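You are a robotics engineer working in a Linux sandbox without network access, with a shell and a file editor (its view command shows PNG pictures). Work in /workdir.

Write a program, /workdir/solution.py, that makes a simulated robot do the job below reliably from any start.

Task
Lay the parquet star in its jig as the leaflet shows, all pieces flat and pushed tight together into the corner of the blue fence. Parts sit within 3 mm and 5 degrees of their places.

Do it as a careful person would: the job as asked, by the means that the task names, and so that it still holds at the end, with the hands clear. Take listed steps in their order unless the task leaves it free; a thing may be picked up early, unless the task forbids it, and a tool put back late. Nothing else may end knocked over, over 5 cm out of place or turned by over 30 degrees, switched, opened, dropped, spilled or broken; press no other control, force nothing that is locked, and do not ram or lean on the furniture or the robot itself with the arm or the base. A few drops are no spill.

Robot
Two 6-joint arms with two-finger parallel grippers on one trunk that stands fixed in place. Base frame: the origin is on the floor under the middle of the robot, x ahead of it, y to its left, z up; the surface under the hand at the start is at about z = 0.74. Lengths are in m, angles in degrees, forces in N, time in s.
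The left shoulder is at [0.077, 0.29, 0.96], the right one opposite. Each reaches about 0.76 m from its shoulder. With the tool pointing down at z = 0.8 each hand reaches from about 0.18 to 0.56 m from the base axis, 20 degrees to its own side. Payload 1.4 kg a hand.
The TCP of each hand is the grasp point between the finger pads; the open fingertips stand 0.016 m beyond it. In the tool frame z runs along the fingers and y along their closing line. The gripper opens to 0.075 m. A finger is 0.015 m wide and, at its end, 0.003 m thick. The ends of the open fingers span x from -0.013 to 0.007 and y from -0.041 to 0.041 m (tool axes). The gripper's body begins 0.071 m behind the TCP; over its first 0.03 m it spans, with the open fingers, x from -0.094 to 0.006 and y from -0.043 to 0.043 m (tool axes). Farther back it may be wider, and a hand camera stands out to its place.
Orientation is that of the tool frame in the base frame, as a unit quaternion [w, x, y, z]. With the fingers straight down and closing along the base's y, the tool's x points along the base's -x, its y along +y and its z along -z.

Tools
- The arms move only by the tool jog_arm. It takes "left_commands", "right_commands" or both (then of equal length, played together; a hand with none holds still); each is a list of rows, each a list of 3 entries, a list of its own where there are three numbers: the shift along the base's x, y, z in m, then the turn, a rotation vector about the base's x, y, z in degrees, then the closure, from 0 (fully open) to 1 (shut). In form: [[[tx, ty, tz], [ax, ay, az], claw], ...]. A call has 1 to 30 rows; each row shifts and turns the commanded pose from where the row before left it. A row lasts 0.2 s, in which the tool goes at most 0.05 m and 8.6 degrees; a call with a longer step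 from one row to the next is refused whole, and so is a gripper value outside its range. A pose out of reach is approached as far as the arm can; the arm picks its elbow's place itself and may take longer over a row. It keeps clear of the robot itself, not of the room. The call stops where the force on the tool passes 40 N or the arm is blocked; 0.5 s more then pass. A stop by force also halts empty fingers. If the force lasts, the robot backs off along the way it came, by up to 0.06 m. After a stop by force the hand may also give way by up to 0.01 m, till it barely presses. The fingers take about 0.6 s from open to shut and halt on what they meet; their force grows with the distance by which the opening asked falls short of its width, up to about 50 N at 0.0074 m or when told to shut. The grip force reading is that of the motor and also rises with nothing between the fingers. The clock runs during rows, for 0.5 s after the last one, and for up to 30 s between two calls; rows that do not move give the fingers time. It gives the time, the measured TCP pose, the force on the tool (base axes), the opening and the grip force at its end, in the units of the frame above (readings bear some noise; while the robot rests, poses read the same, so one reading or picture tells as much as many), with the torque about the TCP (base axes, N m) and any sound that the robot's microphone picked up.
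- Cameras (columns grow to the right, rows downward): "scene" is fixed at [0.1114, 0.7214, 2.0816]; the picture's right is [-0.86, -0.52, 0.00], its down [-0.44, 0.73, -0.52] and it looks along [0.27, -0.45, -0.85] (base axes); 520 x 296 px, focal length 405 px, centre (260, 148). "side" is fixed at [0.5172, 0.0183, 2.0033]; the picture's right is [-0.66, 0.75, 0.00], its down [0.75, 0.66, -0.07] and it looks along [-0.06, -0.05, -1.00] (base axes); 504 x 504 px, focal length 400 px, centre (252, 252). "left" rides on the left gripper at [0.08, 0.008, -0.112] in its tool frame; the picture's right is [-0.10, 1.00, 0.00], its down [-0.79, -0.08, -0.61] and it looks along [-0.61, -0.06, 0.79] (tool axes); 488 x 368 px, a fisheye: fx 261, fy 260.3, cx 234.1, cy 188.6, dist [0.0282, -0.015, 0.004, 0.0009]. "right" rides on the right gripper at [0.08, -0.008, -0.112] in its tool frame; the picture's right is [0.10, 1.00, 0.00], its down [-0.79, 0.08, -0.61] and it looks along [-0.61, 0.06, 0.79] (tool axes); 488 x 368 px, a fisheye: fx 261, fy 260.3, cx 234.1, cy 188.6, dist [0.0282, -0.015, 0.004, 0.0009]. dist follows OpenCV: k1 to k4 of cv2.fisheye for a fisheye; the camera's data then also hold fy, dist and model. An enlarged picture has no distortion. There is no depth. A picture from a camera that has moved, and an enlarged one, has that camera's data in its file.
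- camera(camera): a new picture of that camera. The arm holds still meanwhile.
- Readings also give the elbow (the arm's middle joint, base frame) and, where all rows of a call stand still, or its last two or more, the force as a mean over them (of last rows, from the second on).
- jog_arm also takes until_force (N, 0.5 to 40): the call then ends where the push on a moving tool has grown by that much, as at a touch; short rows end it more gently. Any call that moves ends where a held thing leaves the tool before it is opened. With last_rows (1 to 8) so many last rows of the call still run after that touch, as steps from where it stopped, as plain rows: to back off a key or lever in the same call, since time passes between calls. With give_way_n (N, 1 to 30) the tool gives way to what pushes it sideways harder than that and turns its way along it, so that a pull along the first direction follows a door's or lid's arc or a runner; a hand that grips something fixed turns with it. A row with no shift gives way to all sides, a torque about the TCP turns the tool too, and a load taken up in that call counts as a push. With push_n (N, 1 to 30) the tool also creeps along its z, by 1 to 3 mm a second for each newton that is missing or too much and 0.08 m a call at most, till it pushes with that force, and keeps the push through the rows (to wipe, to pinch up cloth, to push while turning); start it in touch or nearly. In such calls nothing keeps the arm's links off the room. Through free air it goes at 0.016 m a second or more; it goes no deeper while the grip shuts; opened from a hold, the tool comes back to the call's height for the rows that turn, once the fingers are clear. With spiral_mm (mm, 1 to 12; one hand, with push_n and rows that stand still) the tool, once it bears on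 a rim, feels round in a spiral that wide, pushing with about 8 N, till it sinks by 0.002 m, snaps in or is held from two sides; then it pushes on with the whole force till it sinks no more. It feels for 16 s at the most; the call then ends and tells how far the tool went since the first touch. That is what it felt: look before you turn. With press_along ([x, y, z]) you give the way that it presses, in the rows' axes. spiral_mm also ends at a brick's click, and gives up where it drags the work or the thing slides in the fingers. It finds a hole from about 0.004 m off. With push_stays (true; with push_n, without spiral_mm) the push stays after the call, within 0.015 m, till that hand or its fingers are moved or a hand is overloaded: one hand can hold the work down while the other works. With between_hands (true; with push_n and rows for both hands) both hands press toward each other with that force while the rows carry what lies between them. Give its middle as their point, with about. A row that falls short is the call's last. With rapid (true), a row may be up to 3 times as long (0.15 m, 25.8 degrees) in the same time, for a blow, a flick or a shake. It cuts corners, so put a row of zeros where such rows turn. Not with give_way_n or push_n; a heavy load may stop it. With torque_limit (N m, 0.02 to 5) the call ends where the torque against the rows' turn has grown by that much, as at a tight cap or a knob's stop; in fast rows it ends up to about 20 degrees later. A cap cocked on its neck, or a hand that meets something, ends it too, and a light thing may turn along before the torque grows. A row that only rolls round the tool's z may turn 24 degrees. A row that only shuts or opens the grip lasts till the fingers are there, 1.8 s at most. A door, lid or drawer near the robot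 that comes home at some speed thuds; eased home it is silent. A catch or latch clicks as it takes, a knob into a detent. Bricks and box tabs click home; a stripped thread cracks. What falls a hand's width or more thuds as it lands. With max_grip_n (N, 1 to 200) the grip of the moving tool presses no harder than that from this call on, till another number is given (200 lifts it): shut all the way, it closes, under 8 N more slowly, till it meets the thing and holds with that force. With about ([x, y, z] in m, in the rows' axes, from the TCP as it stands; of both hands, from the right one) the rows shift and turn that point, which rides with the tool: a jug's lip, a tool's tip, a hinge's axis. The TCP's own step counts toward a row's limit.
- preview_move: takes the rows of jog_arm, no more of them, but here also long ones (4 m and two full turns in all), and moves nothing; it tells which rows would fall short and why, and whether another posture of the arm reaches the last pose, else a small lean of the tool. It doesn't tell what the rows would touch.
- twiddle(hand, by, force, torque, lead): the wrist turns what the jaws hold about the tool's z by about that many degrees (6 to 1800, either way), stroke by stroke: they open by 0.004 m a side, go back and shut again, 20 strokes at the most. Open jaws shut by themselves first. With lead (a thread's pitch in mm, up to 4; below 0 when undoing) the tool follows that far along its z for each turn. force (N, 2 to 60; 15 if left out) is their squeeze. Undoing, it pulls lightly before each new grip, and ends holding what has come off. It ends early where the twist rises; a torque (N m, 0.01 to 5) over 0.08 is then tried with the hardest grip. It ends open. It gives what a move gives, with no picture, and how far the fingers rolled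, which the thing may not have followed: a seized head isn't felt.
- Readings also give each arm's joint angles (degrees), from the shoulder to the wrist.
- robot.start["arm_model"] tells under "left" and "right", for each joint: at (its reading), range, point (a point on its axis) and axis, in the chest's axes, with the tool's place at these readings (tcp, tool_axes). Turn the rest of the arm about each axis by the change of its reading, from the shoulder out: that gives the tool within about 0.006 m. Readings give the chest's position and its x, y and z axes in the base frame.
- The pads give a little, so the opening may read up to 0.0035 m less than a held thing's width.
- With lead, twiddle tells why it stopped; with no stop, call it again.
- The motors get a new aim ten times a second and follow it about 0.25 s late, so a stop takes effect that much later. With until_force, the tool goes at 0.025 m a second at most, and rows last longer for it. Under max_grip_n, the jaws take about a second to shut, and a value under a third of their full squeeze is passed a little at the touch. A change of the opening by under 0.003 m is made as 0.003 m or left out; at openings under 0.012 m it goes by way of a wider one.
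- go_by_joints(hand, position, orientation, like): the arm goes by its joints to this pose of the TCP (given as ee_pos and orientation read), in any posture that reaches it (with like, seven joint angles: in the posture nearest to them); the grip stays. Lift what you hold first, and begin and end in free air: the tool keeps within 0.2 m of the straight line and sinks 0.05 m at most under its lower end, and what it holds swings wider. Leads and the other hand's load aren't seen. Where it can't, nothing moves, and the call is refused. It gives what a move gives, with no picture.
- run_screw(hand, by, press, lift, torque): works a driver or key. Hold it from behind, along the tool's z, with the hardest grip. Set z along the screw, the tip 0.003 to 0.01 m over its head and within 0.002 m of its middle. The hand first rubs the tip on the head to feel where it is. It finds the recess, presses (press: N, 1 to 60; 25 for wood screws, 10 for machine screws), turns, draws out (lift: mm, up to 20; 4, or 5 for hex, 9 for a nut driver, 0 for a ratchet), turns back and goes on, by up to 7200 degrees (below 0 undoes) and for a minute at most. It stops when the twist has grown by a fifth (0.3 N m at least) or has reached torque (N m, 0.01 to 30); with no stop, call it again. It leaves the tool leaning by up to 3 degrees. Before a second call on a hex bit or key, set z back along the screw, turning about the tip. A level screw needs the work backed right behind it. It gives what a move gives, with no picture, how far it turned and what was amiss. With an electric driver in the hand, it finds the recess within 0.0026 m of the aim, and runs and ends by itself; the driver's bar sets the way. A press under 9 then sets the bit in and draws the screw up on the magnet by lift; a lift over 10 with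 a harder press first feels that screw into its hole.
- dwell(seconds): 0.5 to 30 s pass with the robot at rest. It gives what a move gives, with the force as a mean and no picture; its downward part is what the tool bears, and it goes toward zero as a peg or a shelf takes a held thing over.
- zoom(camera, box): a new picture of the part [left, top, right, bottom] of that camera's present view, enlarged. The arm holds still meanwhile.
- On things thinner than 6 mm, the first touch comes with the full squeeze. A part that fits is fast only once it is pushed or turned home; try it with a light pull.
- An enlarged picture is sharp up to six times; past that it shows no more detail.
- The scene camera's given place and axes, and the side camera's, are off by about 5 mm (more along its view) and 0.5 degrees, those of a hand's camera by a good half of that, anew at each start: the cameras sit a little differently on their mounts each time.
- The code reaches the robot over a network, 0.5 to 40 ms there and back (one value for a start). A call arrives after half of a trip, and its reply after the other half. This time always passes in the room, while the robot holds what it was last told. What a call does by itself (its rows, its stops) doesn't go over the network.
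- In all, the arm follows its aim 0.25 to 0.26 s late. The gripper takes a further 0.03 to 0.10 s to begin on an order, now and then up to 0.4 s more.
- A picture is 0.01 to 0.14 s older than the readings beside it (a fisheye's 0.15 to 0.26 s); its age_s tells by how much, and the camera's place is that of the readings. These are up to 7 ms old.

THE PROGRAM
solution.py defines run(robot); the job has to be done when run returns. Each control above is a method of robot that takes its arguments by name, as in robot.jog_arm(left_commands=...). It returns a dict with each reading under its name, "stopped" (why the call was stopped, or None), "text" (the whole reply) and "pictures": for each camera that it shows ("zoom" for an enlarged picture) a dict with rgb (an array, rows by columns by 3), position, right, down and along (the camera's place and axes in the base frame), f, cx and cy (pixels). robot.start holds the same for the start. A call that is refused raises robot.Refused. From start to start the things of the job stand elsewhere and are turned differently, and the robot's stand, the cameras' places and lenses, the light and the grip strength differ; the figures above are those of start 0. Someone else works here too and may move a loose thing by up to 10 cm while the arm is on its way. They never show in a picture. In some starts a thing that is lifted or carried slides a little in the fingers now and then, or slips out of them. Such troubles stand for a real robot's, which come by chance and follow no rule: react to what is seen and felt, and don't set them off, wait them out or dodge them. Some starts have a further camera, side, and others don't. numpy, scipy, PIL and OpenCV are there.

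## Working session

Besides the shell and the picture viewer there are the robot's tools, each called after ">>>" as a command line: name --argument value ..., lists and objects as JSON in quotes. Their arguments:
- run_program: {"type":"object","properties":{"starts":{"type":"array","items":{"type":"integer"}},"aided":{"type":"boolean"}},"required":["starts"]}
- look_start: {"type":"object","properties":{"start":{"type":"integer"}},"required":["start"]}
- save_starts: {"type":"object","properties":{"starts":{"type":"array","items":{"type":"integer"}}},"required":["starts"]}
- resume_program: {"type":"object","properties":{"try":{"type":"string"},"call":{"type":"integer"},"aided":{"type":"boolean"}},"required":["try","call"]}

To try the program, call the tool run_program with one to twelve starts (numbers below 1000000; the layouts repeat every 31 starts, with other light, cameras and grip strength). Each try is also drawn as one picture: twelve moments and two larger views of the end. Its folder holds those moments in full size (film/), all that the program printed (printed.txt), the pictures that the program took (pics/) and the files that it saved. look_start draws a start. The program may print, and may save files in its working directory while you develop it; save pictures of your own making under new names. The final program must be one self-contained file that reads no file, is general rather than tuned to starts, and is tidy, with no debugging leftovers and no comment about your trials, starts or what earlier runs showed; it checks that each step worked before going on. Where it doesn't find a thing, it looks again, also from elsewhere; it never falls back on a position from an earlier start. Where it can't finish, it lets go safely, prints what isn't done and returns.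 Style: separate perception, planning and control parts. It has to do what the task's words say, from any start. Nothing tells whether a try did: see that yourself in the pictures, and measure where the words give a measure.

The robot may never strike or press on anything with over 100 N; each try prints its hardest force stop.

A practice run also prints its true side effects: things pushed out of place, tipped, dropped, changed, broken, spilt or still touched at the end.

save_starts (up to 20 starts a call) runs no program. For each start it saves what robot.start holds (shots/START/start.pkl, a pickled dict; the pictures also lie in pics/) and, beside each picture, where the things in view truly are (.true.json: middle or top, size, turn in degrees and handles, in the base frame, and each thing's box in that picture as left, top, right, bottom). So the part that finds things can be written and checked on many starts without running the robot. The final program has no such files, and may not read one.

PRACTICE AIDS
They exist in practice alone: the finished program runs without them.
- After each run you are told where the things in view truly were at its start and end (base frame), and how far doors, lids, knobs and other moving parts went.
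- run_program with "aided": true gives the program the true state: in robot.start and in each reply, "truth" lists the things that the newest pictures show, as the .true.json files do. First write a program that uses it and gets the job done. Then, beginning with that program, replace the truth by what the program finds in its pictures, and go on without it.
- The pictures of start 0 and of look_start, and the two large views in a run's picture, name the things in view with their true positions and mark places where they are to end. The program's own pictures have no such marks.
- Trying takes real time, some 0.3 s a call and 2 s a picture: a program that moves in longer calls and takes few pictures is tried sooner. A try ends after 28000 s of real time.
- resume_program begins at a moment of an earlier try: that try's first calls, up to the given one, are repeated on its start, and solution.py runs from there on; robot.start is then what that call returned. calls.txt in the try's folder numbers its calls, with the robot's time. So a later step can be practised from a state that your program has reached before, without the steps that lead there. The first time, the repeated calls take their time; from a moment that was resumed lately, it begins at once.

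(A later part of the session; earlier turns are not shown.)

View /tmp/a.png

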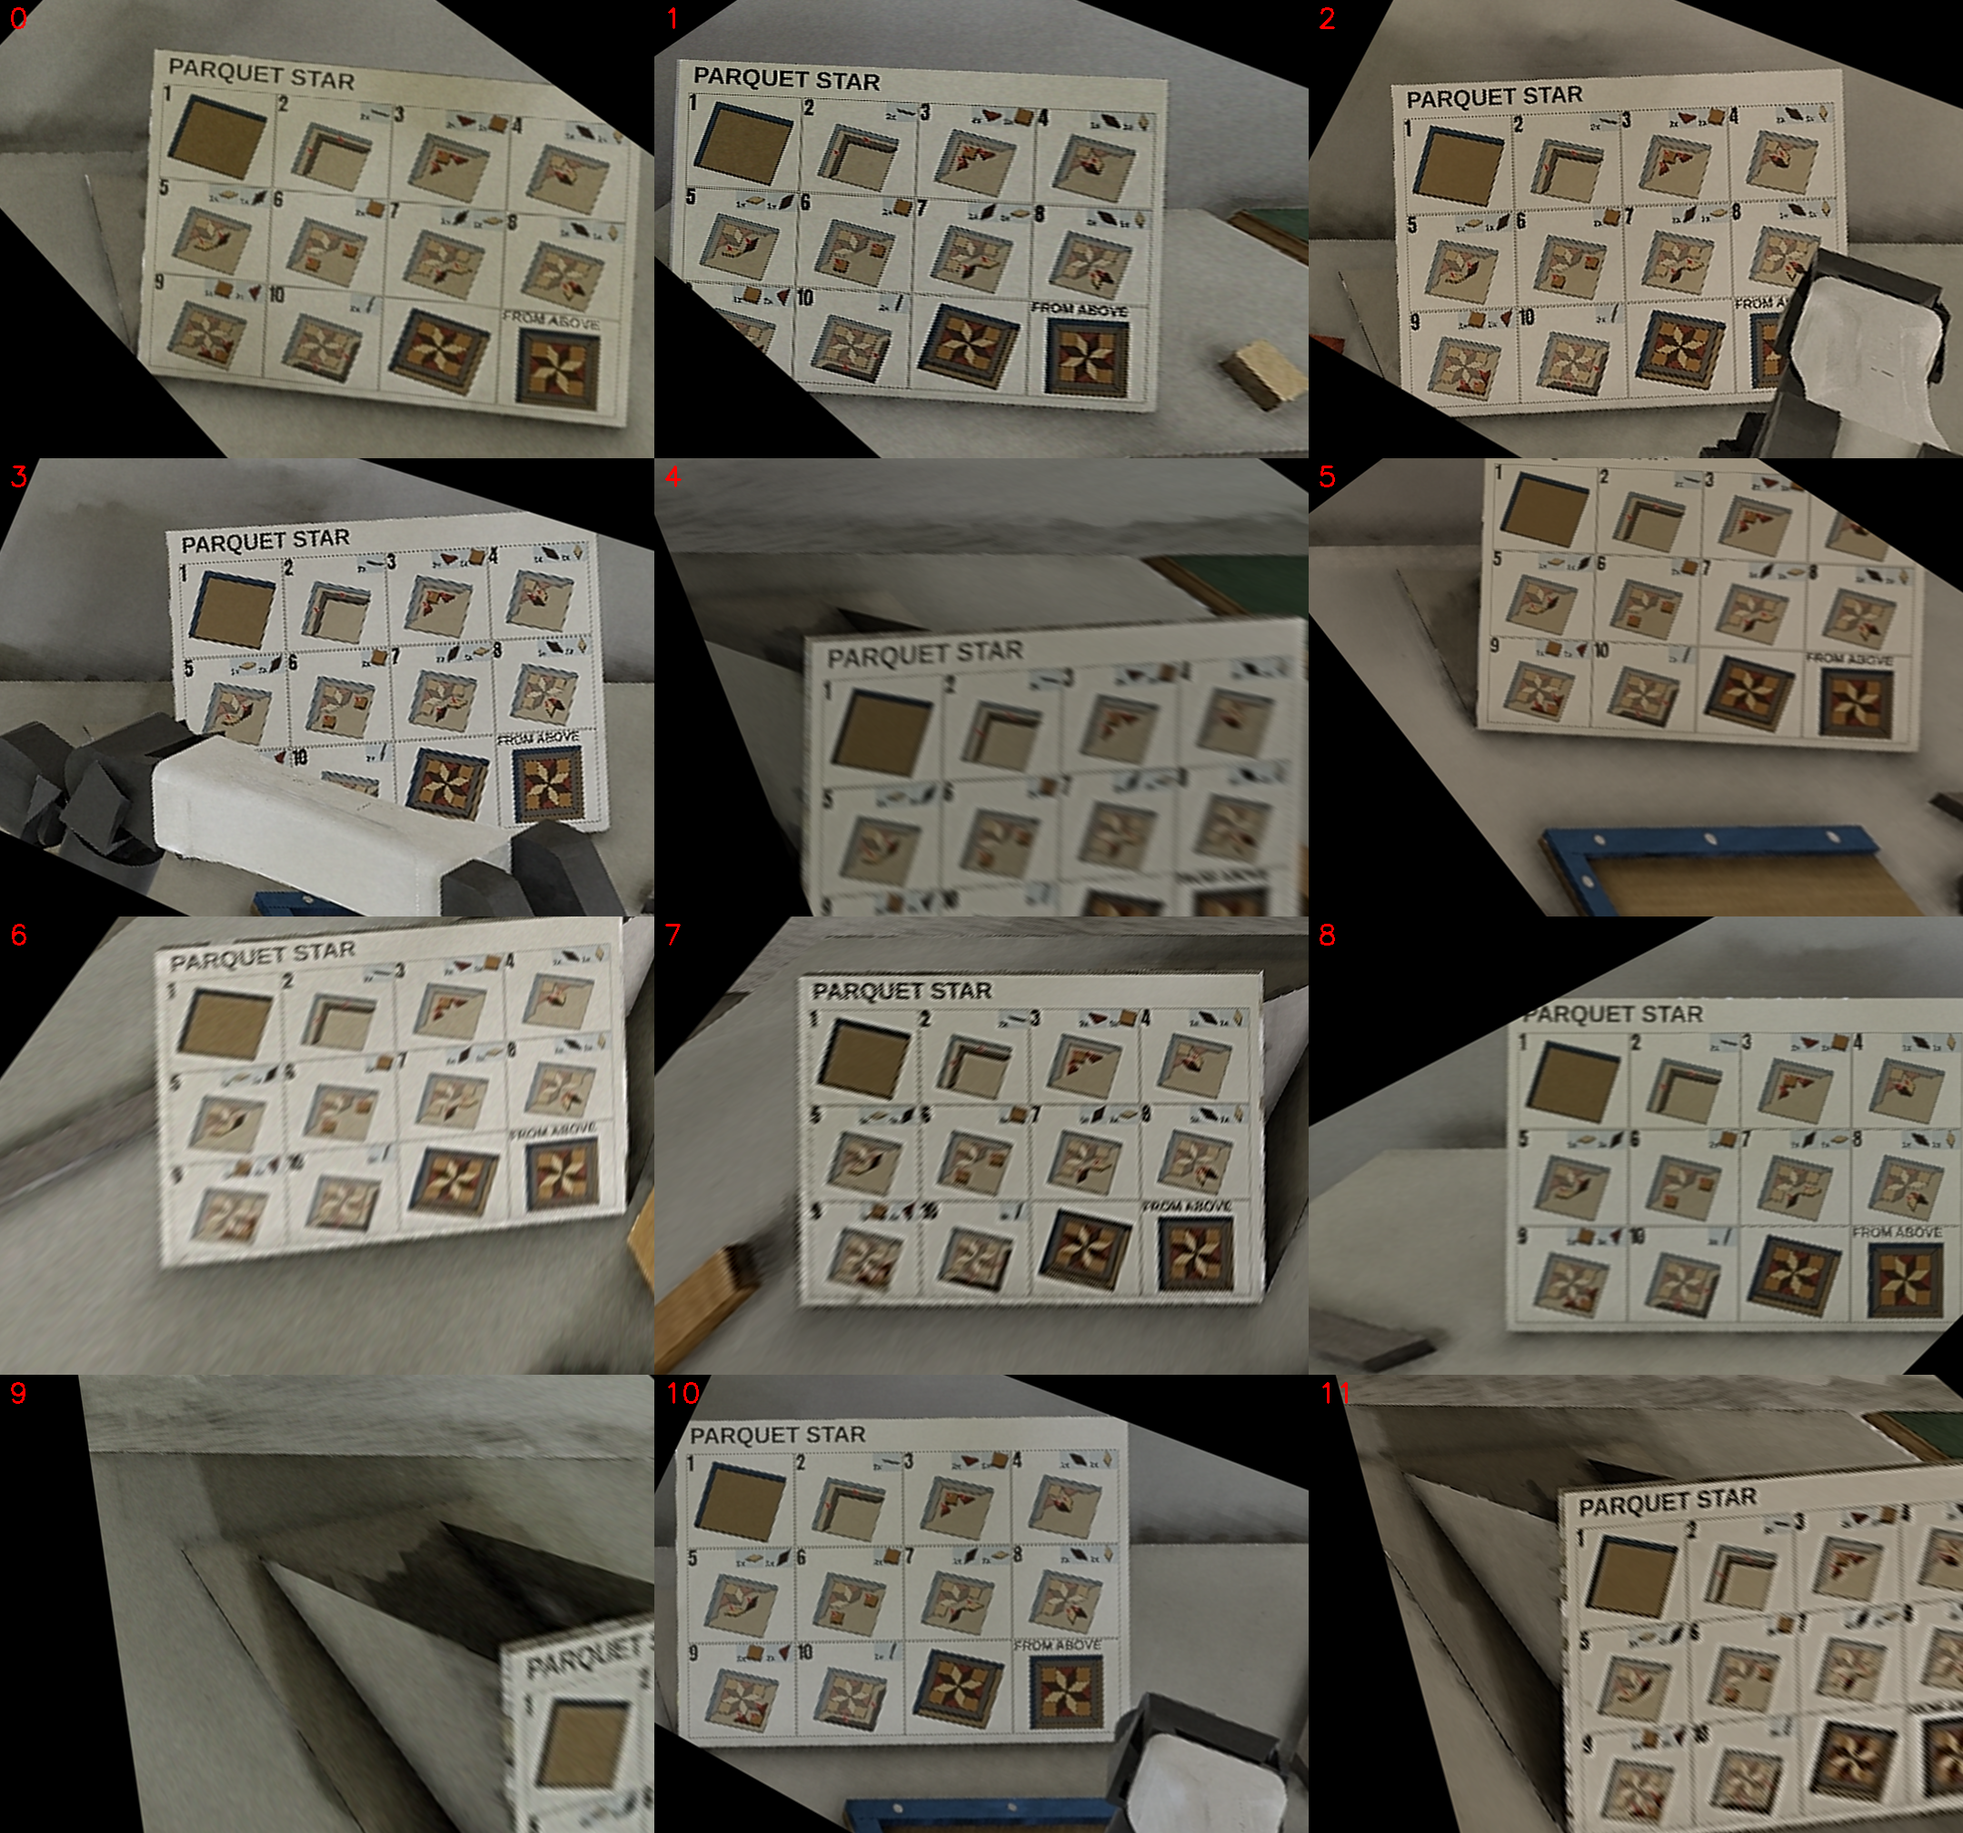

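```bash
cd /workdir && sed -n 1,345p src/f_plan.py
```

```text
from e_slide import *

# ======================================================================================
# Planning: free room, ways through the air and viewpoints
# ======================================================================================

CRUISE = BOARD + THICKNESS + 15 * MM
FINGER_HEIGHT = 4.5 * MM
LEAST_JOINT_ROOM = 1 * DEG


class Room:
    """What the hands have to keep clear of."""

    def __init__(self, world, but=None):
        self.world = world
        self.pieces = [piece for piece in world.pieces if piece.present and piece is not but]
        self.board = placed(BOARD_OUTLINE, world.jig.pose)
        self.fences = [placed(fence, world.jig.pose) for fence in FENCES]
        self.prisms = world.prisms(but)
        self.leaflet = world.leaflet.planes(world.jig)

    def walls(self, level):
        """The fixed things that stop a piece sliding at this level."""
        return self.fences if level == BOARD else [self.board, self.world.leaflet.outline(self.world.jig)]

    def piece_gap(self, shape, poses, level):
        others = [piece.outline for piece in self.pieces if piece.level + THICKNESS > level]
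        return least_gap(placed(shape.outline, poses), self.walls(level) + others)

    def finger_gap(self, postures, openings):
        gaps = np.full(postures.shape[:-1], np.inf)
        for level in {top for _, top in self.prisms}:
            prints, low = finger_prints(postures, openings, level + 2.5 * MM)
            apart = np.full(low.shape, np.inf)
            apart[low] = least_gap(prints[low], [outline for outline, top in self.prisms if top == level])
            gaps = np.minimum(gaps, apart.min(-1))
        return gaps

    def leaflet_gap(self, points):
        return (points @ self.leaflet[:, :3].T + self.leaflet[:, 3]).max(-1)

    def body_gap(self, postures, openings=MAX_OPENING):
        """The room between the gripper, but for its fingertips, and anything else."""
        tools = tool_frame(postures)
        points, fingers = apply(tools, BODY_POINTS), apply(tools[..., None, :, :], finger_corners(openings)[..., 0, :, :])
        gaps = np.minimum(points[..., 2] - TABLE, self.leaflet_gap(points))
        low = points[..., 2] < CRUISE
        points, apart = points[low], gaps[low]
        for outline, top in self.prisms:
            apart = np.minimum(apart, np.maximum(outside(points[:, :2], outline) - 6 * MM, points[:, 2] - top))
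        gaps[low] = apart
        return np.minimum(gaps.min(-1), self.leaflet_gap(fingers).min((-1, -2)))

    def joint_room(self, hand, postures):
        return arm_room(hand, self.world.joints_for(hand, tool_frame(postures))) - LEAST_JOINT_ROOM

    def working_room(self, hand, postures, level):
        """The joint room at postures on a level and straight above them, where the hand comes from."""
        return np.minimum(self.joint_room(hand, postures), self.joint_room(hand, shifted(postures, (0, 0, CRUISE - level))))

    def misgiving(self, postures):
        """A cost for postures like those at which a hand has failed before."""
        costs = np.zeros(postures.shape[:-1])
        for failed in self.world.mishaps:
            costs += 3 * np.exp(-(length(postures[..., :3] - failed[:3]) / (10 * MM)) ** 2
                                - (length(wrap(postures[..., 3:] - failed[3:])) / (15 * DEG)) ** 2)
        return costs


def shifted(postures, by):
    by = np.asarray(by, float)
    return postures + np.pad(by, [(0, 0)] * (by.ndim - 1) + [(0, 6 - by.shape[-1])])


def cruising(postures, load=None):
    """The postures, raised as far as is needed to pass over the pieces."""
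    points = np.vstack([HULL_POINTS, load.corners]) if load else HULL_POINTS
    lowest = apply(tool_frame(postures), points)[..., 2].min(-1)
    return shifted(postures, np.multiply.outer(np.maximum(CRUISE - lowest, 0), (0, 0, 1)))


def line(start, goal, stride):
    """Postures, one for each row, that lead straight to the goal with a gentle start and end."""
    change = np.r_[goal[:3] - start[:3], wrap(goal[3:] - start[3:])]
    time = np.linspace(0, 1, 3 + int(max(length(change[:3]) / stride, abs(change[3:]).max() / (3 * DEG))))[1:]
    return start + np.outer(time**2 * (3 - 2 * time), change)


def route(world, hand, start, goal, load=None):
    """Postures, one for each row, that swing a hand smoothly about its shoulder to the goal."""
    middle = shoulder(hand)[:2]
    ends = np.array([start, goal])
    azimuths = bearing(ends[:, :2] - middle)
    ends[:, :2], ends[:, 3] = np.c_[azimuths, length(ends[:, :2] - middle)], wrap(ends[:, 3] - azimuths)
    span = (abs(ends[1] - ends[0]) / DEG * (1.5, 2.5, 2.5, 0.6, 1, 0.6)).max()
    room, options = Room(world) if world.jig else None, []
    for tuck in (0, 0.02, 0.05, 0.1, 0.16):
        time = np.linspace(0, 1, 3 + int(max(1.4 * np.sqrt(span), span / 3.5) + 40 * tuck))[1:]
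        share = time**3 * (10 - 15 * time + 6 * time**2)
        path = ends[0] + np.outer(share, ends[1] - ends[0])
        radii = path[:, 1] - tuck * np.sin(np.pi * share)
        path[:, 3], path[:, :2] = path[:, 3] + path[:, 0], middle + radii[:, None] * direction(path[:, 0])
        path = cruising(path, load)
        if room is None:
            return path
        points = apply(tool_frame(path[:-1]), np.vstack([HULL_POINTS, load.corners]) if load else HULL_POINTS)
        fault = max(3 * MM - room.leaflet_gap(points).min(), 0) + 0.1 * max(-room.joint_room(hand, path[:-1]).min() - 3 * DEG, 0)
        if fault == 0:
            return path
        options.append((fault, path))
    return min(options, key=lambda option: option[0])[1]


def viewpoint(world, hand, corners, near, shunned=(), distance=0.19):
    """A posture, not far from `near` and unlike those shunned, that sees these points steeply from above."""
    room = Room(world)
    points = np.vstack([corners.mean(0), corners])
    azimuth = bearing(points[0, :2] - shoulder(hand)[:2])
    headings = np.r_[azimuth + np.arange(-60, 61, 20) * DEG, near[3]]
    heading, tilt, beyond, height = np.array(list(itertools.product(
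        headings, np.arange(-10, 41, 10) * DEG, np.arange(-0.16, 0.09, 0.02), (0.05, 0.08, 0.12, 0.17)))).T
    postures = posture(points[0] + raised(beyond[:, None] * direction(heading), height), heading, tilt)
    cameras = tool_frame(postures) @ world.mounts[hand]
    sight, local = points[0] - cameras[:, :3, 3], apply(inverse(cameras), points)
    slant = np.arccos(-sight[:, 2] / length(sight))
    aside, above = np.moveaxis(np.arcsin(local[..., :2] / length(local)[..., None]) * (1, -1) / DEG, -1, 0)
    cut_off = np.maximum(np.maximum(abs(above - 22) - 14, abs(aside) - 44), 0)
    cost = ((slant / (25 * DEG)) ** 2 + ((length(sight) - distance) / 0.08) ** 2 + ((above[:, 0] - 20) / 7) ** 2
            + np.minimum(cut_off / 5, 1.5).sum(1)
            + length(postures[:, :3] - near[:3]) / 0.15 + abs(wrap(heading - near[3])) / (60 * DEG))
    for other in shunned:
        cost += 4 * np.exp(-(length((cameras - tool_frame(other) @ world.mounts[hand])[:, :3, 3]) / 0.07) ** 2)
    cost += 1e3 * np.maximum(8 * DEG - room.joint_room(hand, postures), 0)
    best = np.argsort(cost)[:200]
    return postures[best[np.argmin(cost[best] + 1e4 * np.maximum(15 * MM - room.body_gap(postures[best]), 0))]]


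# ======================================================================================
# Planning: gripping a piece and putting it down
# ======================================================================================

TILTS = np.array([-15, 0, 12, 24, 35, 45]) * DEG
TILT_COSTS = np.array([0.35, 0.05, 0, 0.1, 0.4, 1.4])
GRIP_WIDTH = {MAPLE: SLANT, WALNUT: SLANT, SQUARE: SIDE, TRIANGLE: SLANT, STRIP: BORDER}
RELEASE = 2.5 * MM
PUT_DOWN_OFFSETS = np.array([0, 3, 6, 9, 12, 15, 19, 24, 30, 38, 48, 60, 75, 95, 120]) * MM
SECOND_CARRY = 4.0


def grip_table(headings, shifts=(0,), middle=(0, 0)):
    """Rows of (x, y, heading, cost) in a piece's frame; a shift moves the grip along its heading."""
    return np.array([(*(middle + shift * MM * direction(heading * DEG)), heading * DEG, (shift / 22) ** 2)
                     for heading in headings for shift in shifts])


GRIPS = {MAPLE: grip_table((22.5, -22.5, 157.5, -157.5)), WALNUT: grip_table((22.5, -22.5, 157.5, -157.5)),
         SQUARE: grip_table((0, 90, 180, -90), (0, -14)), TRIANGLE: grip_table((0, 180), middle=(0, SLANT / 6)),
         STRIP: grip_table((0, 180), (0, -18, 18, -36))}


@dataclass
class Carry:
    """Grip a piece at one posture and put it down at a pose in the jig's frame."""
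    hand: str
    piece: Thing
    posture: np.ndarray
    opening: float
    goal: np.ndarray
    final: bool
    cost: float


def grip_postures(shape, poses, level):
    """The postures that grip a piece lying at these poses, as (pose, grip, tilt, posture)."""
    headings = (poses[:, None, 2] + GRIPS[shape][:, 2])[..., None]
    lead = (9 * MM * TILTS - 3 * MM)[:, None] * direction(headings)
    heights = level + FINGER_HEIGHT + 6 * MM * abs(np.sin(TILTS))
    return posture(raised(placed(GRIPS[shape][:, :2], poses)[:, :, None] + lead, heights), headings, TILTS)


def grip_costs(room, shape, poses, level, margin, clearance=0.5 * MM):
    """The cost of having the fingers, this far off, round a piece, as (pose, hand, grip, tilt)."""
    postures = grip_postures(shape, poses, level)
    spare = np.stack([room.working_room(hand, postures, level) for hand in HANDS], 1)
    usable = (spare > 0).any(1)
    gaps = np.full(usable.shape, -1.0)
    gaps[usable] = room.finger_gap(postures[usable], GRIP_WIDTH[shape] + 2 * margin)
    usable &= gaps > clearance
    usable[usable] = room.body_gap(postures[usable], GRIP_WIDTH[shape] + 2 * margin) > 3 * MM
    costs = 2 * np.exp(-np.maximum(gaps - clearance, 0) / (2 * MM)) + room.misgiving(postures)
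    costs = costs[:, None] + np.exp(-np.maximum(spare, 0) / (6 * DEG))
    return np.where(usable[:, None] & (spare > 0), costs, np.inf)


def alike(shape, poses):
    """The poses, with those in which the piece looks the same, as (turn, pose, xy and yaw)."""
    return poses + np.multiply.outer(np.arange(0, 6, shape.period), (0, 0, 1))[:, None]


def put_down_choices(room, shape, target):
    """For each (hand, grip, tilt) the best pose from which the piece can slide to target, and its cost."""
    jig = room.world.jig.pose
    offsets = -np.array([(u, v, 0) for u, v in itertools.product(PUT_DOWN_OFFSETS, repeat=2)])
    way = compose(jig, target + np.linspace(1, 0, 10)[:, None, None] * offsets)
    gaps = room.piece_gap(shape, way, BOARD)
    usable = (gaps[0] > 2 * MM) & (gaps.min(0) > min(gaps[-1, 0], 0) - MM) & (outside(way[0, :, :2], room.board) < -16 * MM)
    if not usable.any():
        return None, np.full((len(HANDS), len(GRIPS[shape]), len(TILTS)), np.inf)
    costs = length(offsets) / (14 * MM) + 3 * np.exp(-np.maximum(gaps[0], 0) / (2.5 * MM))
    costs = costs[usable, None, None, None] + grip_costs(room, shape, way[0, usable], BOARD, RELEASE)
    return (target + offsets[usable])[costs.argmin(0)], costs.min(0)


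def resting_places(room, shape, rng, count=160):
    """Poses, among the pieces' first places or on the board, at which one has room all round."""
    area = room.world.work_area
    poses = rng.uniform((*area.min(0), -np.pi), (*area.max(0), np.pi), (8000, 3))
    poses = poses[(length(poses[:, :2] - (0.2, 0)) < 0.42) & (outside(poses[:, :2], area) < -shape.radius / 3)]
    on_board = outside(placed(shape.outline, poses), room.board).max(1) < 0.4 * shape.radius - 15 * MM
    for level, among in ((BOARD, poses[on_board]), (TABLE, poses[~on_board])):
        yield level, among[room.piece_gap(shape, among, level) > 15 * MM][:count]


def plan_carry(world, piece, target, rng, hands=tuple(HANDS), clearance=2.5 * MM):
    """The cheapest way to bring a piece near its target, if need be by way of a resting place.

    With no target, the piece is only taken off the board.
    """
    room, shape = Room(world, but=piece), piece.shape
    poses = alike(shape, piece.pose)[:, 0]
    handling = GRIPS[shape][:, 3, None] + TILT_COSTS
    picks = grip_costs(room, shape, poses, piece.level, 3 * MM, clearance) + handling
    picks[:, [hand not in hands for hand in HANDS]] = np.inf
    if np.isinf(picks).all():
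        return None
    options = []
    if target is not None:
        goals, puts = put_down_choices(room, shape, target)
        if goals is None:
            return None
        costs = picks + puts
        choice = np.unravel_index(costs.argmin(), costs.shape)
        options.append((costs[choice], choice, goals[choice[1:]], True))
    if target is None or options[0][0] > (puts + handling).min() + SECOND_CARRY:
        for level, places in resting_places(room, shape, rng):
            if not len(places) or (target is None and level == BOARD):
                continue
            places = alike(shape, places)
            there = grip_costs(room, shape, places.reshape(-1, 3), level, 6 * MM).reshape(places.shape[:2] + picks.shape[1:])
            onward = 0 if target is None else (there + handling + puts).min((0, 2, 3, 4))
            onward = onward + SECOND_CARRY + length(places[0, :, :2] - (0.35, 0)) / 0.3
            costs = picks[None] + (there[0] + onward[:, None, None, None])[:, None]
            place, *choice = np.unravel_index(costs.argmin(), costs.shape)
            options.append((costs.min(), choice, relative(world.jig.pose, places[0, place]), False))
    cost, (turned, hand, grip, tilt), goal, final = min(options, key=lambda option: option[0], default=(np.inf, [0] * 4, 0, 0))
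    if np.isinf(cost):
        return None
    at = grip_postures(shape, poses, piece.level)[turned, grip, tilt]
    margin = 3 * MM + np.clip(room.finger_gap(at[None], GRIP_WIDTH[shape] + 6 * MM)[0] / 2 - MM, 0, 6 * MM)
    goal = goal - (0, 0, turned * shape.period)
    return Carry(list(HANDS)[hand], piece, at, min(GRIP_WIDTH[shape] + 2 * margin, MAX_OPENING), goal, final, cost)


def holding(load, pose, level):
    """The posture at which a load lies at this pose."""
    return upright_posture(lying(pose, level) @ inverse(load.grasp)) * (1, 1, 1, 1, 1, 0)


# ======================================================================================
# Planning: pushes, chosen by trying many in the simulation
# ======================================================================================

PIECE, HAND, WAY, SIDEWAYS, HEADING, TILT, ROLL, OPENING, RUN_UP = range(9)
LEAST_GAIN = 0.4
DRAG_SLACK, TIPPING_LEAD = 7 * MM, 12 * MM
DRAG_TILTS = np.array([48, 56, 62]) * DEG
PUSH_JIGGLE = np.array([0, 0, 7 * DEG, 3 * MM, 4 * DEG, 2 * DEG, 0, 0, 0.5 * MM])


@dataclass
class Push:
    """Lower the fingertips at a posture and move them level; `outcome` holds the poses expected.

    In a drag they press on the piece's top."""
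    hand: str
    piece: Thing
    posture: np.ndarray
    opening: float
    stroke: np.ndarray
    outcome: dict
    gain: float
    drag: bool = False


class PushSearch:
    """Looks for the push after which cost(poses of the pieces) is least."""

    def __init__(self, world, pieces, cost, longest, rng):
        self.room, self.pieces, self.cost, self.rng = Room(world), pieces, cost, rng
        self.level, self.steps = pieces[0].level, int(longest / SLIDE_STEP)
        self.poses = np.array([piece.pose for piece in pieces])
        self.outlines = np.array([piece.outline for piece in pieces])

    def draw(self, shares, ways, scatter, hands, count=3000):
        """Random pushes on the pieces, each about along its way."""
        rng, rows = self.rng, np.arange(count)
        pushes = np.zeros((count, 9))
        pushes[:, PIECE] = piece = rng.choice(len(shares), count, p=shares / shares.sum())
        pushes[:, HAND] = hand = rng.choice([list(HANDS).index(name) for name in hands], count)
        pushes[:, WAY] = way = ways[piece] + rng.normal(0, scatter, count)
        outlines = self.outlines[piece] - self.poses[piece, None, :2]
        sideways = cross(direction(way)[:, None], outlines)
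        share = np.where(rng.random(count) < 0.5, rng.normal(0, 0.2, count), rng.uniform(-1, 1, count))
        pushes[:, SIDEWAYS] = abs(share) * np.where(share > 0, sideways.max(1), sideways.min(1))
        faces, sides = -normals(outlines), length(np.roll(outlines, -1, 1) - outlines)
        face = ((faces * direction(way)[:, None]).sum(-1) * (sides > MM) + rng.uniform(0, 0.4, (count, 4))).argmax(1)
        offset = self.poses[piece, :2] - np.array([shoulder(name)[:2] for name in HANDS])[hand]
        style = rng.choice(4, count, p=(0.4, 0.15, 0.3, 0.15))
        square_on = bearing(faces[rows, face]) + np.pi * rng.integers(0, 2, count) + np.pi / 2 * (style == 1)
        pushes[:, HEADING] = np.where(style < 2, square_on, bearing(offset) + rng.normal(0, 20 * DEG, count))
        pushes[:, TILT] = np.clip((length(offset) - 0.45) * 3.6 + rng.normal(0.1, 0.22, count), -10 * DEG, 50 * DEG)
        widest = np.clip(sides[rows, face] - 18 * MM, 14 * MM, MAX_OPENING)
        pushes[:, OPENING] = (style == 0) * (rng.random(count) < 0.8) * widest * rng.choice((0.75, 1), count)
        stretched = (length(offset) > 0.63) & (style != 0) & (rng.random(count) < (length(offset) - 0.6) / 0.1)
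        pushes[stretched, HEADING] = (bearing(offset) + rng.normal(0, 6 * DEG, count))[stretched]
        pushes[stretched, TILT] = rng.uniform(45, 66, stretched.sum()) * DEG
        pushes[stretched, ROLL] = rng.uniform(-90, 90, stretched.sum()) * DEG
        pushes[:, RUN_UP] = rng.uniform(3 * MM, 7 * MM, count)
        return pushes

    def prepare(self, pushes, most):
        """The pushes that a hand can make, with their first postures, longest strokes and effort."""
        ways, piece = direction(pushes[:, WAY]), pushes[:, PIECE].astype(int)
        starts = posture(np.zeros(3), *pushes[:, [HEADING, TILT, ROLL]].T)
        tips = apply(tool_frame(starts)[:, None], finger_corners(pushes[:, OPENING])[:, :, 0])
        starts[:, 2] = self.level + FINGER_HEIGHT + MM - tips[..., 2].min((1, 2))
        prints, _ = finger_prints(starts, pushes[:, OPENING], self.level + THICKNESS)
        starts[:, :2] = self.poses[piece, :2] + pushes[:, [SIDEWAYS]] * ways[:, ::-1] * (-1, 1) - 0.17 * ways
        for _ in range(7):
            apart = gap(prints + starts[:, None, None, :2], self.outlines[piece, None]).min(1)
            starts[:, :2] += (apart - pushes[:, RUN_UP])[:, None] * ways
        keep = np.flatnonzero(apart < pushes[:, RUN_UP] + MM)
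        keep = keep[self.spare(pushes[keep], starts[keep]) > 0]
        gaps = self.room.finger_gap(starts[keep], pushes[keep, OPENING])
```

```bash
cd /workdir && sed -n 346,690p src/f_plan.py
```

```text
        keep, gaps = keep[gaps > MM][:most], gaps[gaps > MM][:most]
        pushes, starts = pushes[keep], starts[keep]
        marks = np.linspace(0, self.steps, 8)
        path = shifted(starts[:, None], SLIDE_STEP * marks[:, None] * ways[keep, None])
        free = np.cumprod((self.spare(pushes, path) > 0) & (self.room.body_gap(path, pushes[:, [OPENING]]) > 3 * MM), 1).sum(1)
        effort = np.exp(-gaps / (1.5 * MM)) + 0.1 * abs(pushes[:, ROLL]) + 0.1 * np.maximum(pushes[:, TILT] - 0.6, 0)
        effort += self.room.misgiving(starts) + 0.3 * np.exp(-self.spare(pushes, starts) / (4 * DEG))
        return pushes[free > 1], starts[free > 1], marks[free - 1][free > 1], effort[free > 1]

    def spare(self, pushes, postures):
        """The joint room that each push's hand has at its postures."""
        spare = np.zeros(postures.shape[:-1])
        for index, hand in enumerate(HANDS):
            own = pushes[:, HAND] == index
            spare[own] = self.room.working_room(hand, postures[own], self.level)
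        return spare

    def rate(self, pushes, starts, longest, effort, repeats=1):
        """The cost after each push and each step of it, over repeats with errors, and the poses."""
        errors = self.rng.normal(0, 1, (repeats, 3)) * (np.arange(repeats) > 0)[:, None]
        prints, _ = finger_prints(starts, pushes[:, OPENING], self.level + THICKNESS)
        erring = prints + 1.3 * MM * errors[:, None, None, None, :2]
        poses = slide([piece.shape for piece in self.pieces], self.poses, self.room.walls(self.level),
                      erring.reshape(-1, 2, 4, 2), np.tile(direction(pushes[:, WAY]), (repeats, 1)), self.steps + 1,
                      np.repeat(np.exp(0.35 * errors[:, 2]), len(pushes)))
        costs = self.cost(poses).reshape(repeats, len(pushes), -1).mean(0)
        steps = np.arange(self.steps + 1)
        costs = sum(share * costs[:, np.maximum(steps + lag, 0)] for lag, share in zip(range(-3, 2), (0.1, 0.2, 0.3, 0.3, 0.1)))
        costs += effort[:, None] + 0.025 * steps + self.tipping(pushes, prints, poses)
        return np.where(steps <= longest[:, None], costs, np.inf), poses

    def tipping(self, pushes, prints, poses):
        """A cost for the steps in which an overhanging finger bears near a sharp corner, which may tip the piece."""
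        piece = pushes[:, PIECE].astype(int)
        stout = np.array([np.inf if piece.shape is SQUARE else piece.shape.radius - 17 * MM for piece in self.pieces])
        middles = poses[np.arange(len(pushes)), :, piece, :2]
        moving = length(np.diff(middles, axis=1)) > 0.1 * MM
        middles = middles - SLIDE_STEP * np.arange(middles.shape[1])[:, None] * direction(pushes[:, [WAY]])
        levers = ((middles[:, 1:, None, None] - prints[:, None]) * normals(prints)[:, None]).sum(-1).max(-1).min(-1)
        overhang = pushes[:, [TILT]] * (np.cos(pushes[:, [WAY]] - pushes[:, [HEADING]]) < 0.2)
        return np.interp(overhang, (28 * DEG, 42 * DEG), (0, 1.5)) * np.cumsum(moving & (levers > stout[piece, None]), 1)

    def best(self, pushes):
        """The best of these pushes and of their neighbours, or None if none is worth making."""
        for most, kept in ((200, 10), (110, 8)):
            batch = self.prepare(pushes, most)
            if not len(batch[0]):
                return None
            leaders = np.argsort(self.rate(*batch)[0].min(1))[:kept]
            batch = [part[leaders] for part in batch]
            jiggled = np.tile(batch[0], (30, 1))
            pushes = np.vstack([batch[0], jiggled + self.rng.normal(0, 1, jiggled.shape) * PUSH_JIGGLE])
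        costs, poses = self.rate(*batch, repeats=9)
        index, step = np.unravel_index(costs.argmin(), costs.shape)
        push, start = batch[0][index], batch[1][index]
        gain = float(self.cost(self.poses[None, None])[0, 0] - costs.min())
        if gain < LEAST_GAIN:
            return None
        return Push(list(HANDS)[int(push[HAND])], self.pieces[int(push[PIECE])], start, push[OPENING],
                    step * SLIDE_STEP * direction(push[WAY]), dict(zip(self.pieces, poses[index, max(step - 1, 0)])), gain)

    def best_drag(self, hands):
        """The best way to draw the first piece along a free path with a finger laid on its top."""
        piece, steps, ways = self.pieces[0], np.arange(self.steps + 1), direction(np.arange(0, 360, 10) * DEG)
        poses = np.tile(self.poses, (len(ways), len(steps), 1, 1))
        poses[:, :, 0, :2] += SLIDE_STEP * steps[:, None] * ways[:, None]
        gaps = Room(self.room.world, but=piece).piece_gap(piece.shape, poses[:, :, 0], self.level)
        costs = np.where(np.cumprod(gaps > min(gaps[0, 0], 3 * MM) - 0.3 * MM, 1), self.cost(poses) + 0.025 * steps, np.inf)
        gains = costs[0, 0] - costs
        hand = min(hands, key=lambda hand: length(piece.pose[:2] - shoulder(hand)[:2]))
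        plans = []
        for side, tilt, opening in itertools.product((1, -1), DRAG_TILTS, (0, 35 * MM)):
            heading = bearing(piece.pose[:2] - shoulder(hand)[:2]) - side * 16 * DEG
            postures, touches, wedges = finger_on_top(piece, heading, tilt, side * np.pi / 2, opening)
            usable = (self.room.joint_room(hand, postures) > 0) & (self.room.body_gap(postures, opening) > 6 * MM)
            if not usable.any():
                continue
            postures, touches, wedges = postures[usable], touches[usable], wedges[usable]
            steady = np.tanh(-outside(touches + TIPPING_LEAD * ways[:, None, None], piece.outline) / (5 * MM))
            holds = np.clip(0.3 + np.moveaxis(wedges @ ways.T, -1, 0), 0, 1)
            odds = (steady * holds).mean(-1) - 0.07 * self.room.misgiving(postures) - 2 * length(touches[:, 0] - piece.pose[:2])
            for way, touch in enumerate(odds.argmax(1)):
                slip = outside(touches[touch, 0] + (SLIDE_STEP * steps[:, None] + TIPPING_LEAD / 2) * ways[way], piece.outline)
                step = gains[way, :max((slip < 0).sum(), 7)].argmax()
                plans.append(Push(hand, piece, postures[touch], opening, (step * SLIDE_STEP + DRAG_SLACK) * ways[way],
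                                  {piece: poses[way, step, 0]}, gains[way, step] * odds[way, touch] * (1 - tilt / 4), drag=True))
        for plan in sorted(plans, key=lambda plan: -plan.gain):
            end = shifted(plan.posture, plan.stroke)[None]
            if plan.gain > LEAST_GAIN and self.room.body_gap(end, plan.opening) > 6 * MM and self.room.joint_room(hand, end) > 0:
                return plan
        return None


def finger_on_top(piece, heading, tilt, roll, opening):
    """Postures that lay a slanting finger on a piece; for each, and for some errors of it, where the
    finger touches and which way it wedges the piece. It wedges where its tip reaches over an edge."""
    bare = posture(np.zeros(3), heading, tilt, roll)
    edges = min(apply(tool_frame(bare), finger_corners(opening)[:, :2, 2:]), key=lambda finger: finger[..., 2].min())
    tip = edges[0].mean(0)
    underside = np.linspace(edges[0], edges[1], 14)[:9]
    underside = np.concatenate([underside.mean(1, keepdims=True), underside], 1).reshape(-1, 3) - tip
    errors = np.vstack([(0, 0), 3 * MM * direction(np.arange(6) * np.pi / 3)])
    tips = piece.pose[:2] + np.array(list(itertools.product(np.arange(-36, 37, 2) * MM, repeat=2)))
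    points = tips[:, None, None] + errors[:, None] + underside[:, :2]
    over = outside(points, piece.outline) < 0
    usable, first = over.any(-1).all(-1), over.argmax(-1)
    touches = np.take_along_axis(points, first[..., None, None], 2)[usable, :, 0]
    across = normals(piece.outline)
    crossed = (touches @ across.T - (across * piece.outline).sum(1)).argmax(-1)
    return (shifted(bare, raised(tips[usable], piece.level + THICKNESS) - tip), touches,
            -across[crossed] * (first[usable, :, None] > 2))


def misfit(shape, poses, target):
    """About how far a piece's corners are from where they belong."""
    return np.hypot(length(poses[..., :2] - target[:2]), 0.7 * shape.radius * wrap(poses[..., 2] - target[2], shape.period))


def plan_seating(world, targets, rng, hands=tuple(HANDS)):
    """The push that brings pieces nearest to their targets, given as (pose, tolerance) in the room."""
    pieces = list(targets) + [piece for piece in world.pieces if piece.present and piece.level == BOARD and piece not in targets]

    def cost(poses):
        return sum(np.hypot(misfit(piece.shape, poses[:, :, i], target), tolerance) / MM
                   for i, (piece, (target, tolerance)) in enumerate(targets.items()))

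    errors = np.array([misfit(piece.shape, piece.pose, target) for piece, (target, _) in targets.items()])
    ways = np.array([bearing(target[:2] - piece.pose[:2] + MM) for piece, (target, _) in targets.items()])
    search = PushSearch(world, pieces, cost, min(errors.max() * 1.2 + 22 * MM, 80 * MM), rng)
    return search.best(search.draw(errors**2, ways, 30 * DEG, hands))


def grip_reach():
    """How far from its shoulder a hand grips, for headings from 0 to 180 degrees off the arm's."""
    radii = np.arange(0.3, 0.75, 0.004)
    tips = raised(shoulder("left")[:2] + np.outer(radii, (1, 0)), TABLE + 8 * MM)[:, None, None]
    low = posture(tips, np.arange(0, 181, 5)[:, None] * DEG, TILTS)
    spare = joint_room(backward("left", tool_frame(np.stack([low, shifted(low, (0, 0, CRUISE - TABLE))])))).min(0)
    return (radii[:, None] * (spare > LEAST_JOINT_ROOM).any(-1)).max(0)


GRIP_REACH = grip_reach()
NEAREST_GRIP = 0.26


def grip_lack(shape, poses, others, margin):
    """About how far a piece has to move before a hand can grip it among these outlines."""
    points, headings = placed(GRIPS[shape][:, :2], poses), poses[..., None, 2] + GRIPS[shape][:, 2]
    arms = points - np.array([shoulder(hand)[:2] for hand in HANDS]).reshape((2,) + (1,) * (points.ndim - 1) + (2,))
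    reach = np.interp(abs(wrap(headings - bearing(arms))), np.arange(0, 181, 5) * DEG, GRIP_REACH)
    out_of_reach = np.maximum(np.maximum((length(arms) - reach).min(0), NEAREST_GRIP - points[..., 0]) + margin, 0)
    pads = np.array(list(itertools.product((-14 * MM, 0, 14 * MM), np.array([-1, 1]) * (GRIP_WIDTH[shape] / 2 + 5 * MM))))
    pads = (points[..., None, :] + rotated(pads, headings[..., None])).reshape(poses.shape[:-1] + (-1, 2))
    across = normals(others)
    apart = (across @ pads.swapaxes(-1, -2)[..., None, :, :] - (across * others).sum(-1)[..., None]).max(-2).min(-2)
    cramped = np.maximum(5 * MM + margin / 2 - apart.reshape(headings.shape + (-1,)).min(-1), 0)
    return (out_of_reach + 1.5 * cramped + 8 * MM * GRIPS[shape][:, 3]).min(-1)


def plan_fetch(world, piece, margin, rng, hands=tuple(HANDS)):
    """The push or drag that brings a piece nearest to where it can be gripped."""
    pieces = [piece] + [other for other in world.pieces if other is not piece and other.present
                        and other.level == piece.level and gap(other.outline, piece.outline) < 0.11]
    walls = Room(world).walls(piece.level)
    shoulders = np.array([shoulder(hand)[:2] for hand in HANDS])

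    def remoteness(poses):
        beyond = np.maximum(length(poses[..., None, :2] - shoulders).min(-1) - 0.7 + 4 * margin, 0)
        return 1.5 * beyond + 3 * np.maximum(outside(poses[..., :2], world.work_area) + 10 * MM, 0)

    def cost(poses):
        some = poses[:, ::3]
        others = [placed(other.shape.outline, some[:, :, i]) for i, other in enumerate(pieces) if i]
        others = np.stack(others + [np.broadcast_to(wall, some.shape[:2] + wall.shape) for wall in walls], 2)
        shoved = length(some[:, :, 1:, :2] - search.poses[1:, :2]).sum(-1) * (0.1 if piece.level == TABLE else 1)
        total = grip_lack(piece.shape, some[:, :, 0], others, margin) + remoteness(some).sum(-1) + shoved
        return np.repeat(total, 3, 1)[:, :poses.shape[1]] / (3 * MM)

    search = PushSearch(world, pieces, cost, 84 * MM, rng)
    shares = np.array([4.0] + [gap(other.outline, piece.outline) < 15 * MM for other in pieces[1:]])
    drag = search.best_drag(hands)
    if drag and length(piece.pose[:2] - shoulders).min() > 0.675:
        return drag
    push = search.best(search.draw(shares, np.full(len(pieces), np.pi), 80 * DEG, hands, 5000))
    return max(filter(None, (push, drag)), key=lambda plan: plan.gain, default=None)


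# ======================================================================================
# Planning: getting a piece to lie flat again
# ======================================================================================

RAKE_STROKES = np.arange(5, 240, 5) * MM
RISE = np.array([0, 0, CRUISE - TABLE])
ROLL_OVER, ROLL_RETREAT = 52 * DEG, 30 * MM


@dataclass
class Rake:
    """Lower the shut fingertips beside a stray piece and move them level."""
    hand: str
    posture: np.ndarray
    stroke: np.ndarray
    cost: float


@dataclass
class Rescue:
    """Grip a stray piece as it is and let it go at a posture where it has room.

    A standing strip is rolled most of the way down first, and the fingers then slip out from under it.
    """
    hand: str
    posture: np.ndarray
    opening: float
    goal: np.ndarray
    rolls: bool
    cost: float


def reach_of(polygon, way):
    """How far a polygon reaches from its origin along a way."""
    across = normals(polygon)
    return ((across * polygon).sum(1) / np.maximum(across @ way, 1e-9)).min() * way


def rake_ways(world, piece, stray):
    """The ways to topple a standing piece or to sweep one off what it rests on, each with its
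    cost, the stroke that it takes, and the height of the piece's edge where it is to be pushed."""
    shape, at = piece.shape, stray.frame
    rim = apply(at, raised(along(closed(inset(shape.outline, -4 * MM)), 6 * MM)[0], THICKNESS / 2))
    normal = direction(bearing(at[:2, 2]))
    for way in (normal, -normal) if stray.standing else direction(np.arange(0, 360, 15) * DEG):
        if stray.standing:
            strokes, landing = np.array([35 * MM]), rim[None, :, :2] + (rim[:, 2:] - rim[:, 2].min() + 6 * MM) * way
            edge = apply(at, raised(reach_of(shape.outline, at[2, :2])[None], THICKNESS / 2))[0, 2]
        else:
            strokes, landing = RAKE_STROKES, rim[:, :2] + RAKE_STROKES[:, None, None] * way
            edge = apply(at, raised(reach_of(shape.outline, -way @ at[:2, :2])[None], THICKNESS))[0, 2]
        heights = world.ground(landing, piece)
        uneven = (heights > np.minimum(heights.min(1, keepdims=True), BOARD)).mean(1)
        costs = strokes / 0.04 + 4 * (uneven > 0) + 8 * uneven
        costs += np.maximum(outside(landing.mean(1), world.work_area) + 10 * MM, 0) / (5 * MM)
        costs += 10 * (outside(landing, world.leaflet.outline(world.jig)).min(1) < 0)
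        yield way, costs.min(), strokes[costs.argmin()], edge


def rakes(room, piece, stray, hand):
    """Pushes, high above everything else, after which a stray piece should lie flat.

    They do little for one that seems flat already, and a standing strip is too low to be pushed over.
    """
    depths = np.array([8, 11] if stray.standing else [1, 4, 7, 10, 13]) * MM
    doubt = 3 * stray.flat + (piece.shape is STRIP) * (1.5 + 8 * stray.standing)
    points, middle = apply(stray.frame, piece.shape.edge_points), stray.middle[:2]
    for way, cost, stroke, edge in rake_ways(room.world, piece, stray):
        headings = np.r_[bearing(middle - shoulder(hand)[:2]) + np.arange(-60, 61, 20) * DEG, bearing(way), bearing(-way)]
        heading, tilt, depth = np.array(list(itertools.product(headings, np.array([0, 18, 36, 50]) * DEG, depths))).T
        foremost = 6 * MM * np.sin(tilt) * np.sign(direction(heading) @ way)
        starts = posture(raised(np.tile(middle, (len(depth), 1)), edge - depth - foremost), heading, tilt)
        lead = ((finger_prints(starts, 0 * depth, points[:, 2].max())[0] - middle) @ way).max((1, 2))
        rear = ((middle - points[abs(cross(way, points[:, :2] - middle)) < 14 * MM, :2]) @ way).max()
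        starts = shifted(starts, -np.outer(lead + rear + 6 * MM, way))
        path = shifted(starts[:, None], np.outer(np.linspace(0, stroke + 10 * MM, 3 + int(stroke / (15 * MM))), way))
        usable = np.flatnonzero((room.working_room(hand, path, TABLE) > 0).all(1))
        if len(usable):
            path, shut = path[usable], np.zeros(path[usable].shape[:2])
            free = (room.finger_gap(shifted(path, (0, 0, -2 * MM)), shut) > MM) & (room.body_gap(path, shut) > 3 * MM)
            hold = lead / (16 * MM) + (depth - 8 * MM) / (4 * MM) if stray.standing else (13 * MM - depth) / (5 * MM)
            costs = cost + doubt + room.misgiving(starts) + tilt / 2 + hold
            for index in usable[free.all(1)]:
                yield Rake(hand, starts[index], (stroke + 10 * MM) * way, costs[index])


def pinches(shape):
    """Where a piece can be held, by two sides or by its top and bottom: (point, way across, cost)."""
    for x, y, heading, cost in GRIPS[shape]:
        yield np.array([x, y, THICKNESS / 2]), raised(direction(heading + np.pi / 2), 0), cost
    for point, side in itertools.product([np.zeros(2), *(0.7 * shape.core[length(shape.core) < 35 * MM])], (1, -1)):
        yield raised(point, THICKNESS / 2), np.array([0, 0, side]), length(point) / (30 * MM)


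def stray_grips(shape, at, depths):
    """Rows of posture, opening and cost that grip a piece at a frame with the fingers closing level."""
    points = apply(at, shape.edge_points)
    for (point, across, cost), depth in itertools.product(pinches(shape), depths):
        across, tip = at[:3, :3] @ across, apply(at, point[None])[0] - (0, 0, depth)
        heading = bearing(across) - np.pi / 2
        span = cross(direction(heading), (points - tip)[abs((points - tip)[:, :2] @ direction(heading)) < 22 * MM])
        tip[:2] += (span.min() + span.max()) / 2 * direction(heading + np.pi / 2)
        for (tilt, effort), margin in itertools.product(zip(TILTS, TILT_COSTS), (4 * MM, 9 * MM)):
            opening = np.ptp(span) + 2 * margin
            if abs(across[2]) < 0.62 and opening < MAX_OPENING and tip[2] > TABLE + FINGER_HEIGHT:
                yield (*shifted(posture(tip, heading, tilt), (9 * MM * tilt - 3 * MM) * direction(heading)), opening,
                       cost + effort + 4 * across[2] ** 2 + (13 * MM - depth - margin) / (8 * MM))


def release_postures(shape, stray, start, roll, places, level):
    """The postures that set a stray piece, gripped at start and rolled about its length, down at these places."""
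    rolled = stray.frame @ frame(MIDDLE, turn(0, roll)) @ frame(-MIDDLE)
    end = upright_posture(rolled @ inverse(stray.frame) @ tool_frame(start))
    held = relative(np.r_[stray.middle[:2], flat_pose(rolled)[2]], end[[0, 1, 3]])
    height = end[2] - apply(rolled, shape.corners)[:, 2].min() + level + MM
    return posture(raised(placed(held[None, :2], places)[:, 0], height), places[:, 2] + held[2], *end[4:])


def retreated(postures):
    return shifted(postures, -ROLL_RETREAT * direction(postures[..., 3]))


def rescues(room, piece, stray, hand, rng):
    """Grips that take a stray piece to a free place, where it falls flat or can be toppled."""
    rolls = piece.shape is STRIP and bool(stray.standing)
    grips = np.array(list(stray_grips(piece.shape, stray.frame, [-MM] if rolls else [MM, 5 * MM]))).reshape(-1, 8)
    grips = grips[room.working_room(hand, grips[:, :6], TABLE) > 0]
    if not len(grips):
        return
    gaps = room.finger_gap(grips[:, :6], grips[:, 6])
    costs = 3 * stray.standing + grips[:, 7] + np.exp(-np.maximum(gaps, 0) / (2 * MM)) + room.misgiving(grips[:, :6])
    usable = np.flatnonzero((gaps > MM) & (room.body_gap(grips[:, :6], grips[:, 6]) > 3 * MM))
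    for (level, places), index, roll in itertools.product(
            resting_places(room, piece.shape, rng), sorted(usable, key=costs.take)[:8], (ROLL_OVER, -ROLL_OVER) if rolls else [0]):
        start, opening = grips[index, :6], grips[index, 6]
        goals = release_postures(piece.shape, stray, start, roll, places, level)
        ends = np.stack([goals, retreated(goals)] if rolls else [goals])
        fits = np.flatnonzero((room.working_room(hand, ends, TABLE) > 0).all(0))
        if len(fits):
            places, ends = places[fits], ends[:, fits]
            openings = np.full(ends.shape[:2], BORDER if rolls else opening)
            extra = (np.exp(1 - room.piece_gap(piece.shape, places, level) / (15 * MM)) + 0.3 * (level == BOARD)
                     + length(places[:, :2] - stray.middle[:2]) / 0.6 + length(places[:, :2] - (0.35, 0)) / 0.6)
            extra[np.minimum(room.finger_gap(ends, openings), room.body_gap(ends, openings)).min(0) < 3 * MM] = np.inf
            if np.isfinite(extra.min()):
                yield Rescue(hand, start, opening, ends[0, extra.argmin()], rolls, costs[index] + extra.min() - 0.8)


def plan_remedy(world, piece, stray, rng, hands=tuple(HANDS)):
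    """The cheapest rake or rescue for a piece that does not lie flat."""
    room = Room(world, but=piece)
    plans = [plan for hand in hands for plan in (*rakes(room, piece, stray, hand), *rescues(room, piece, stray, hand, rng))]
    return min(plans, key=lambda plan: plan.cost, default=None)
```

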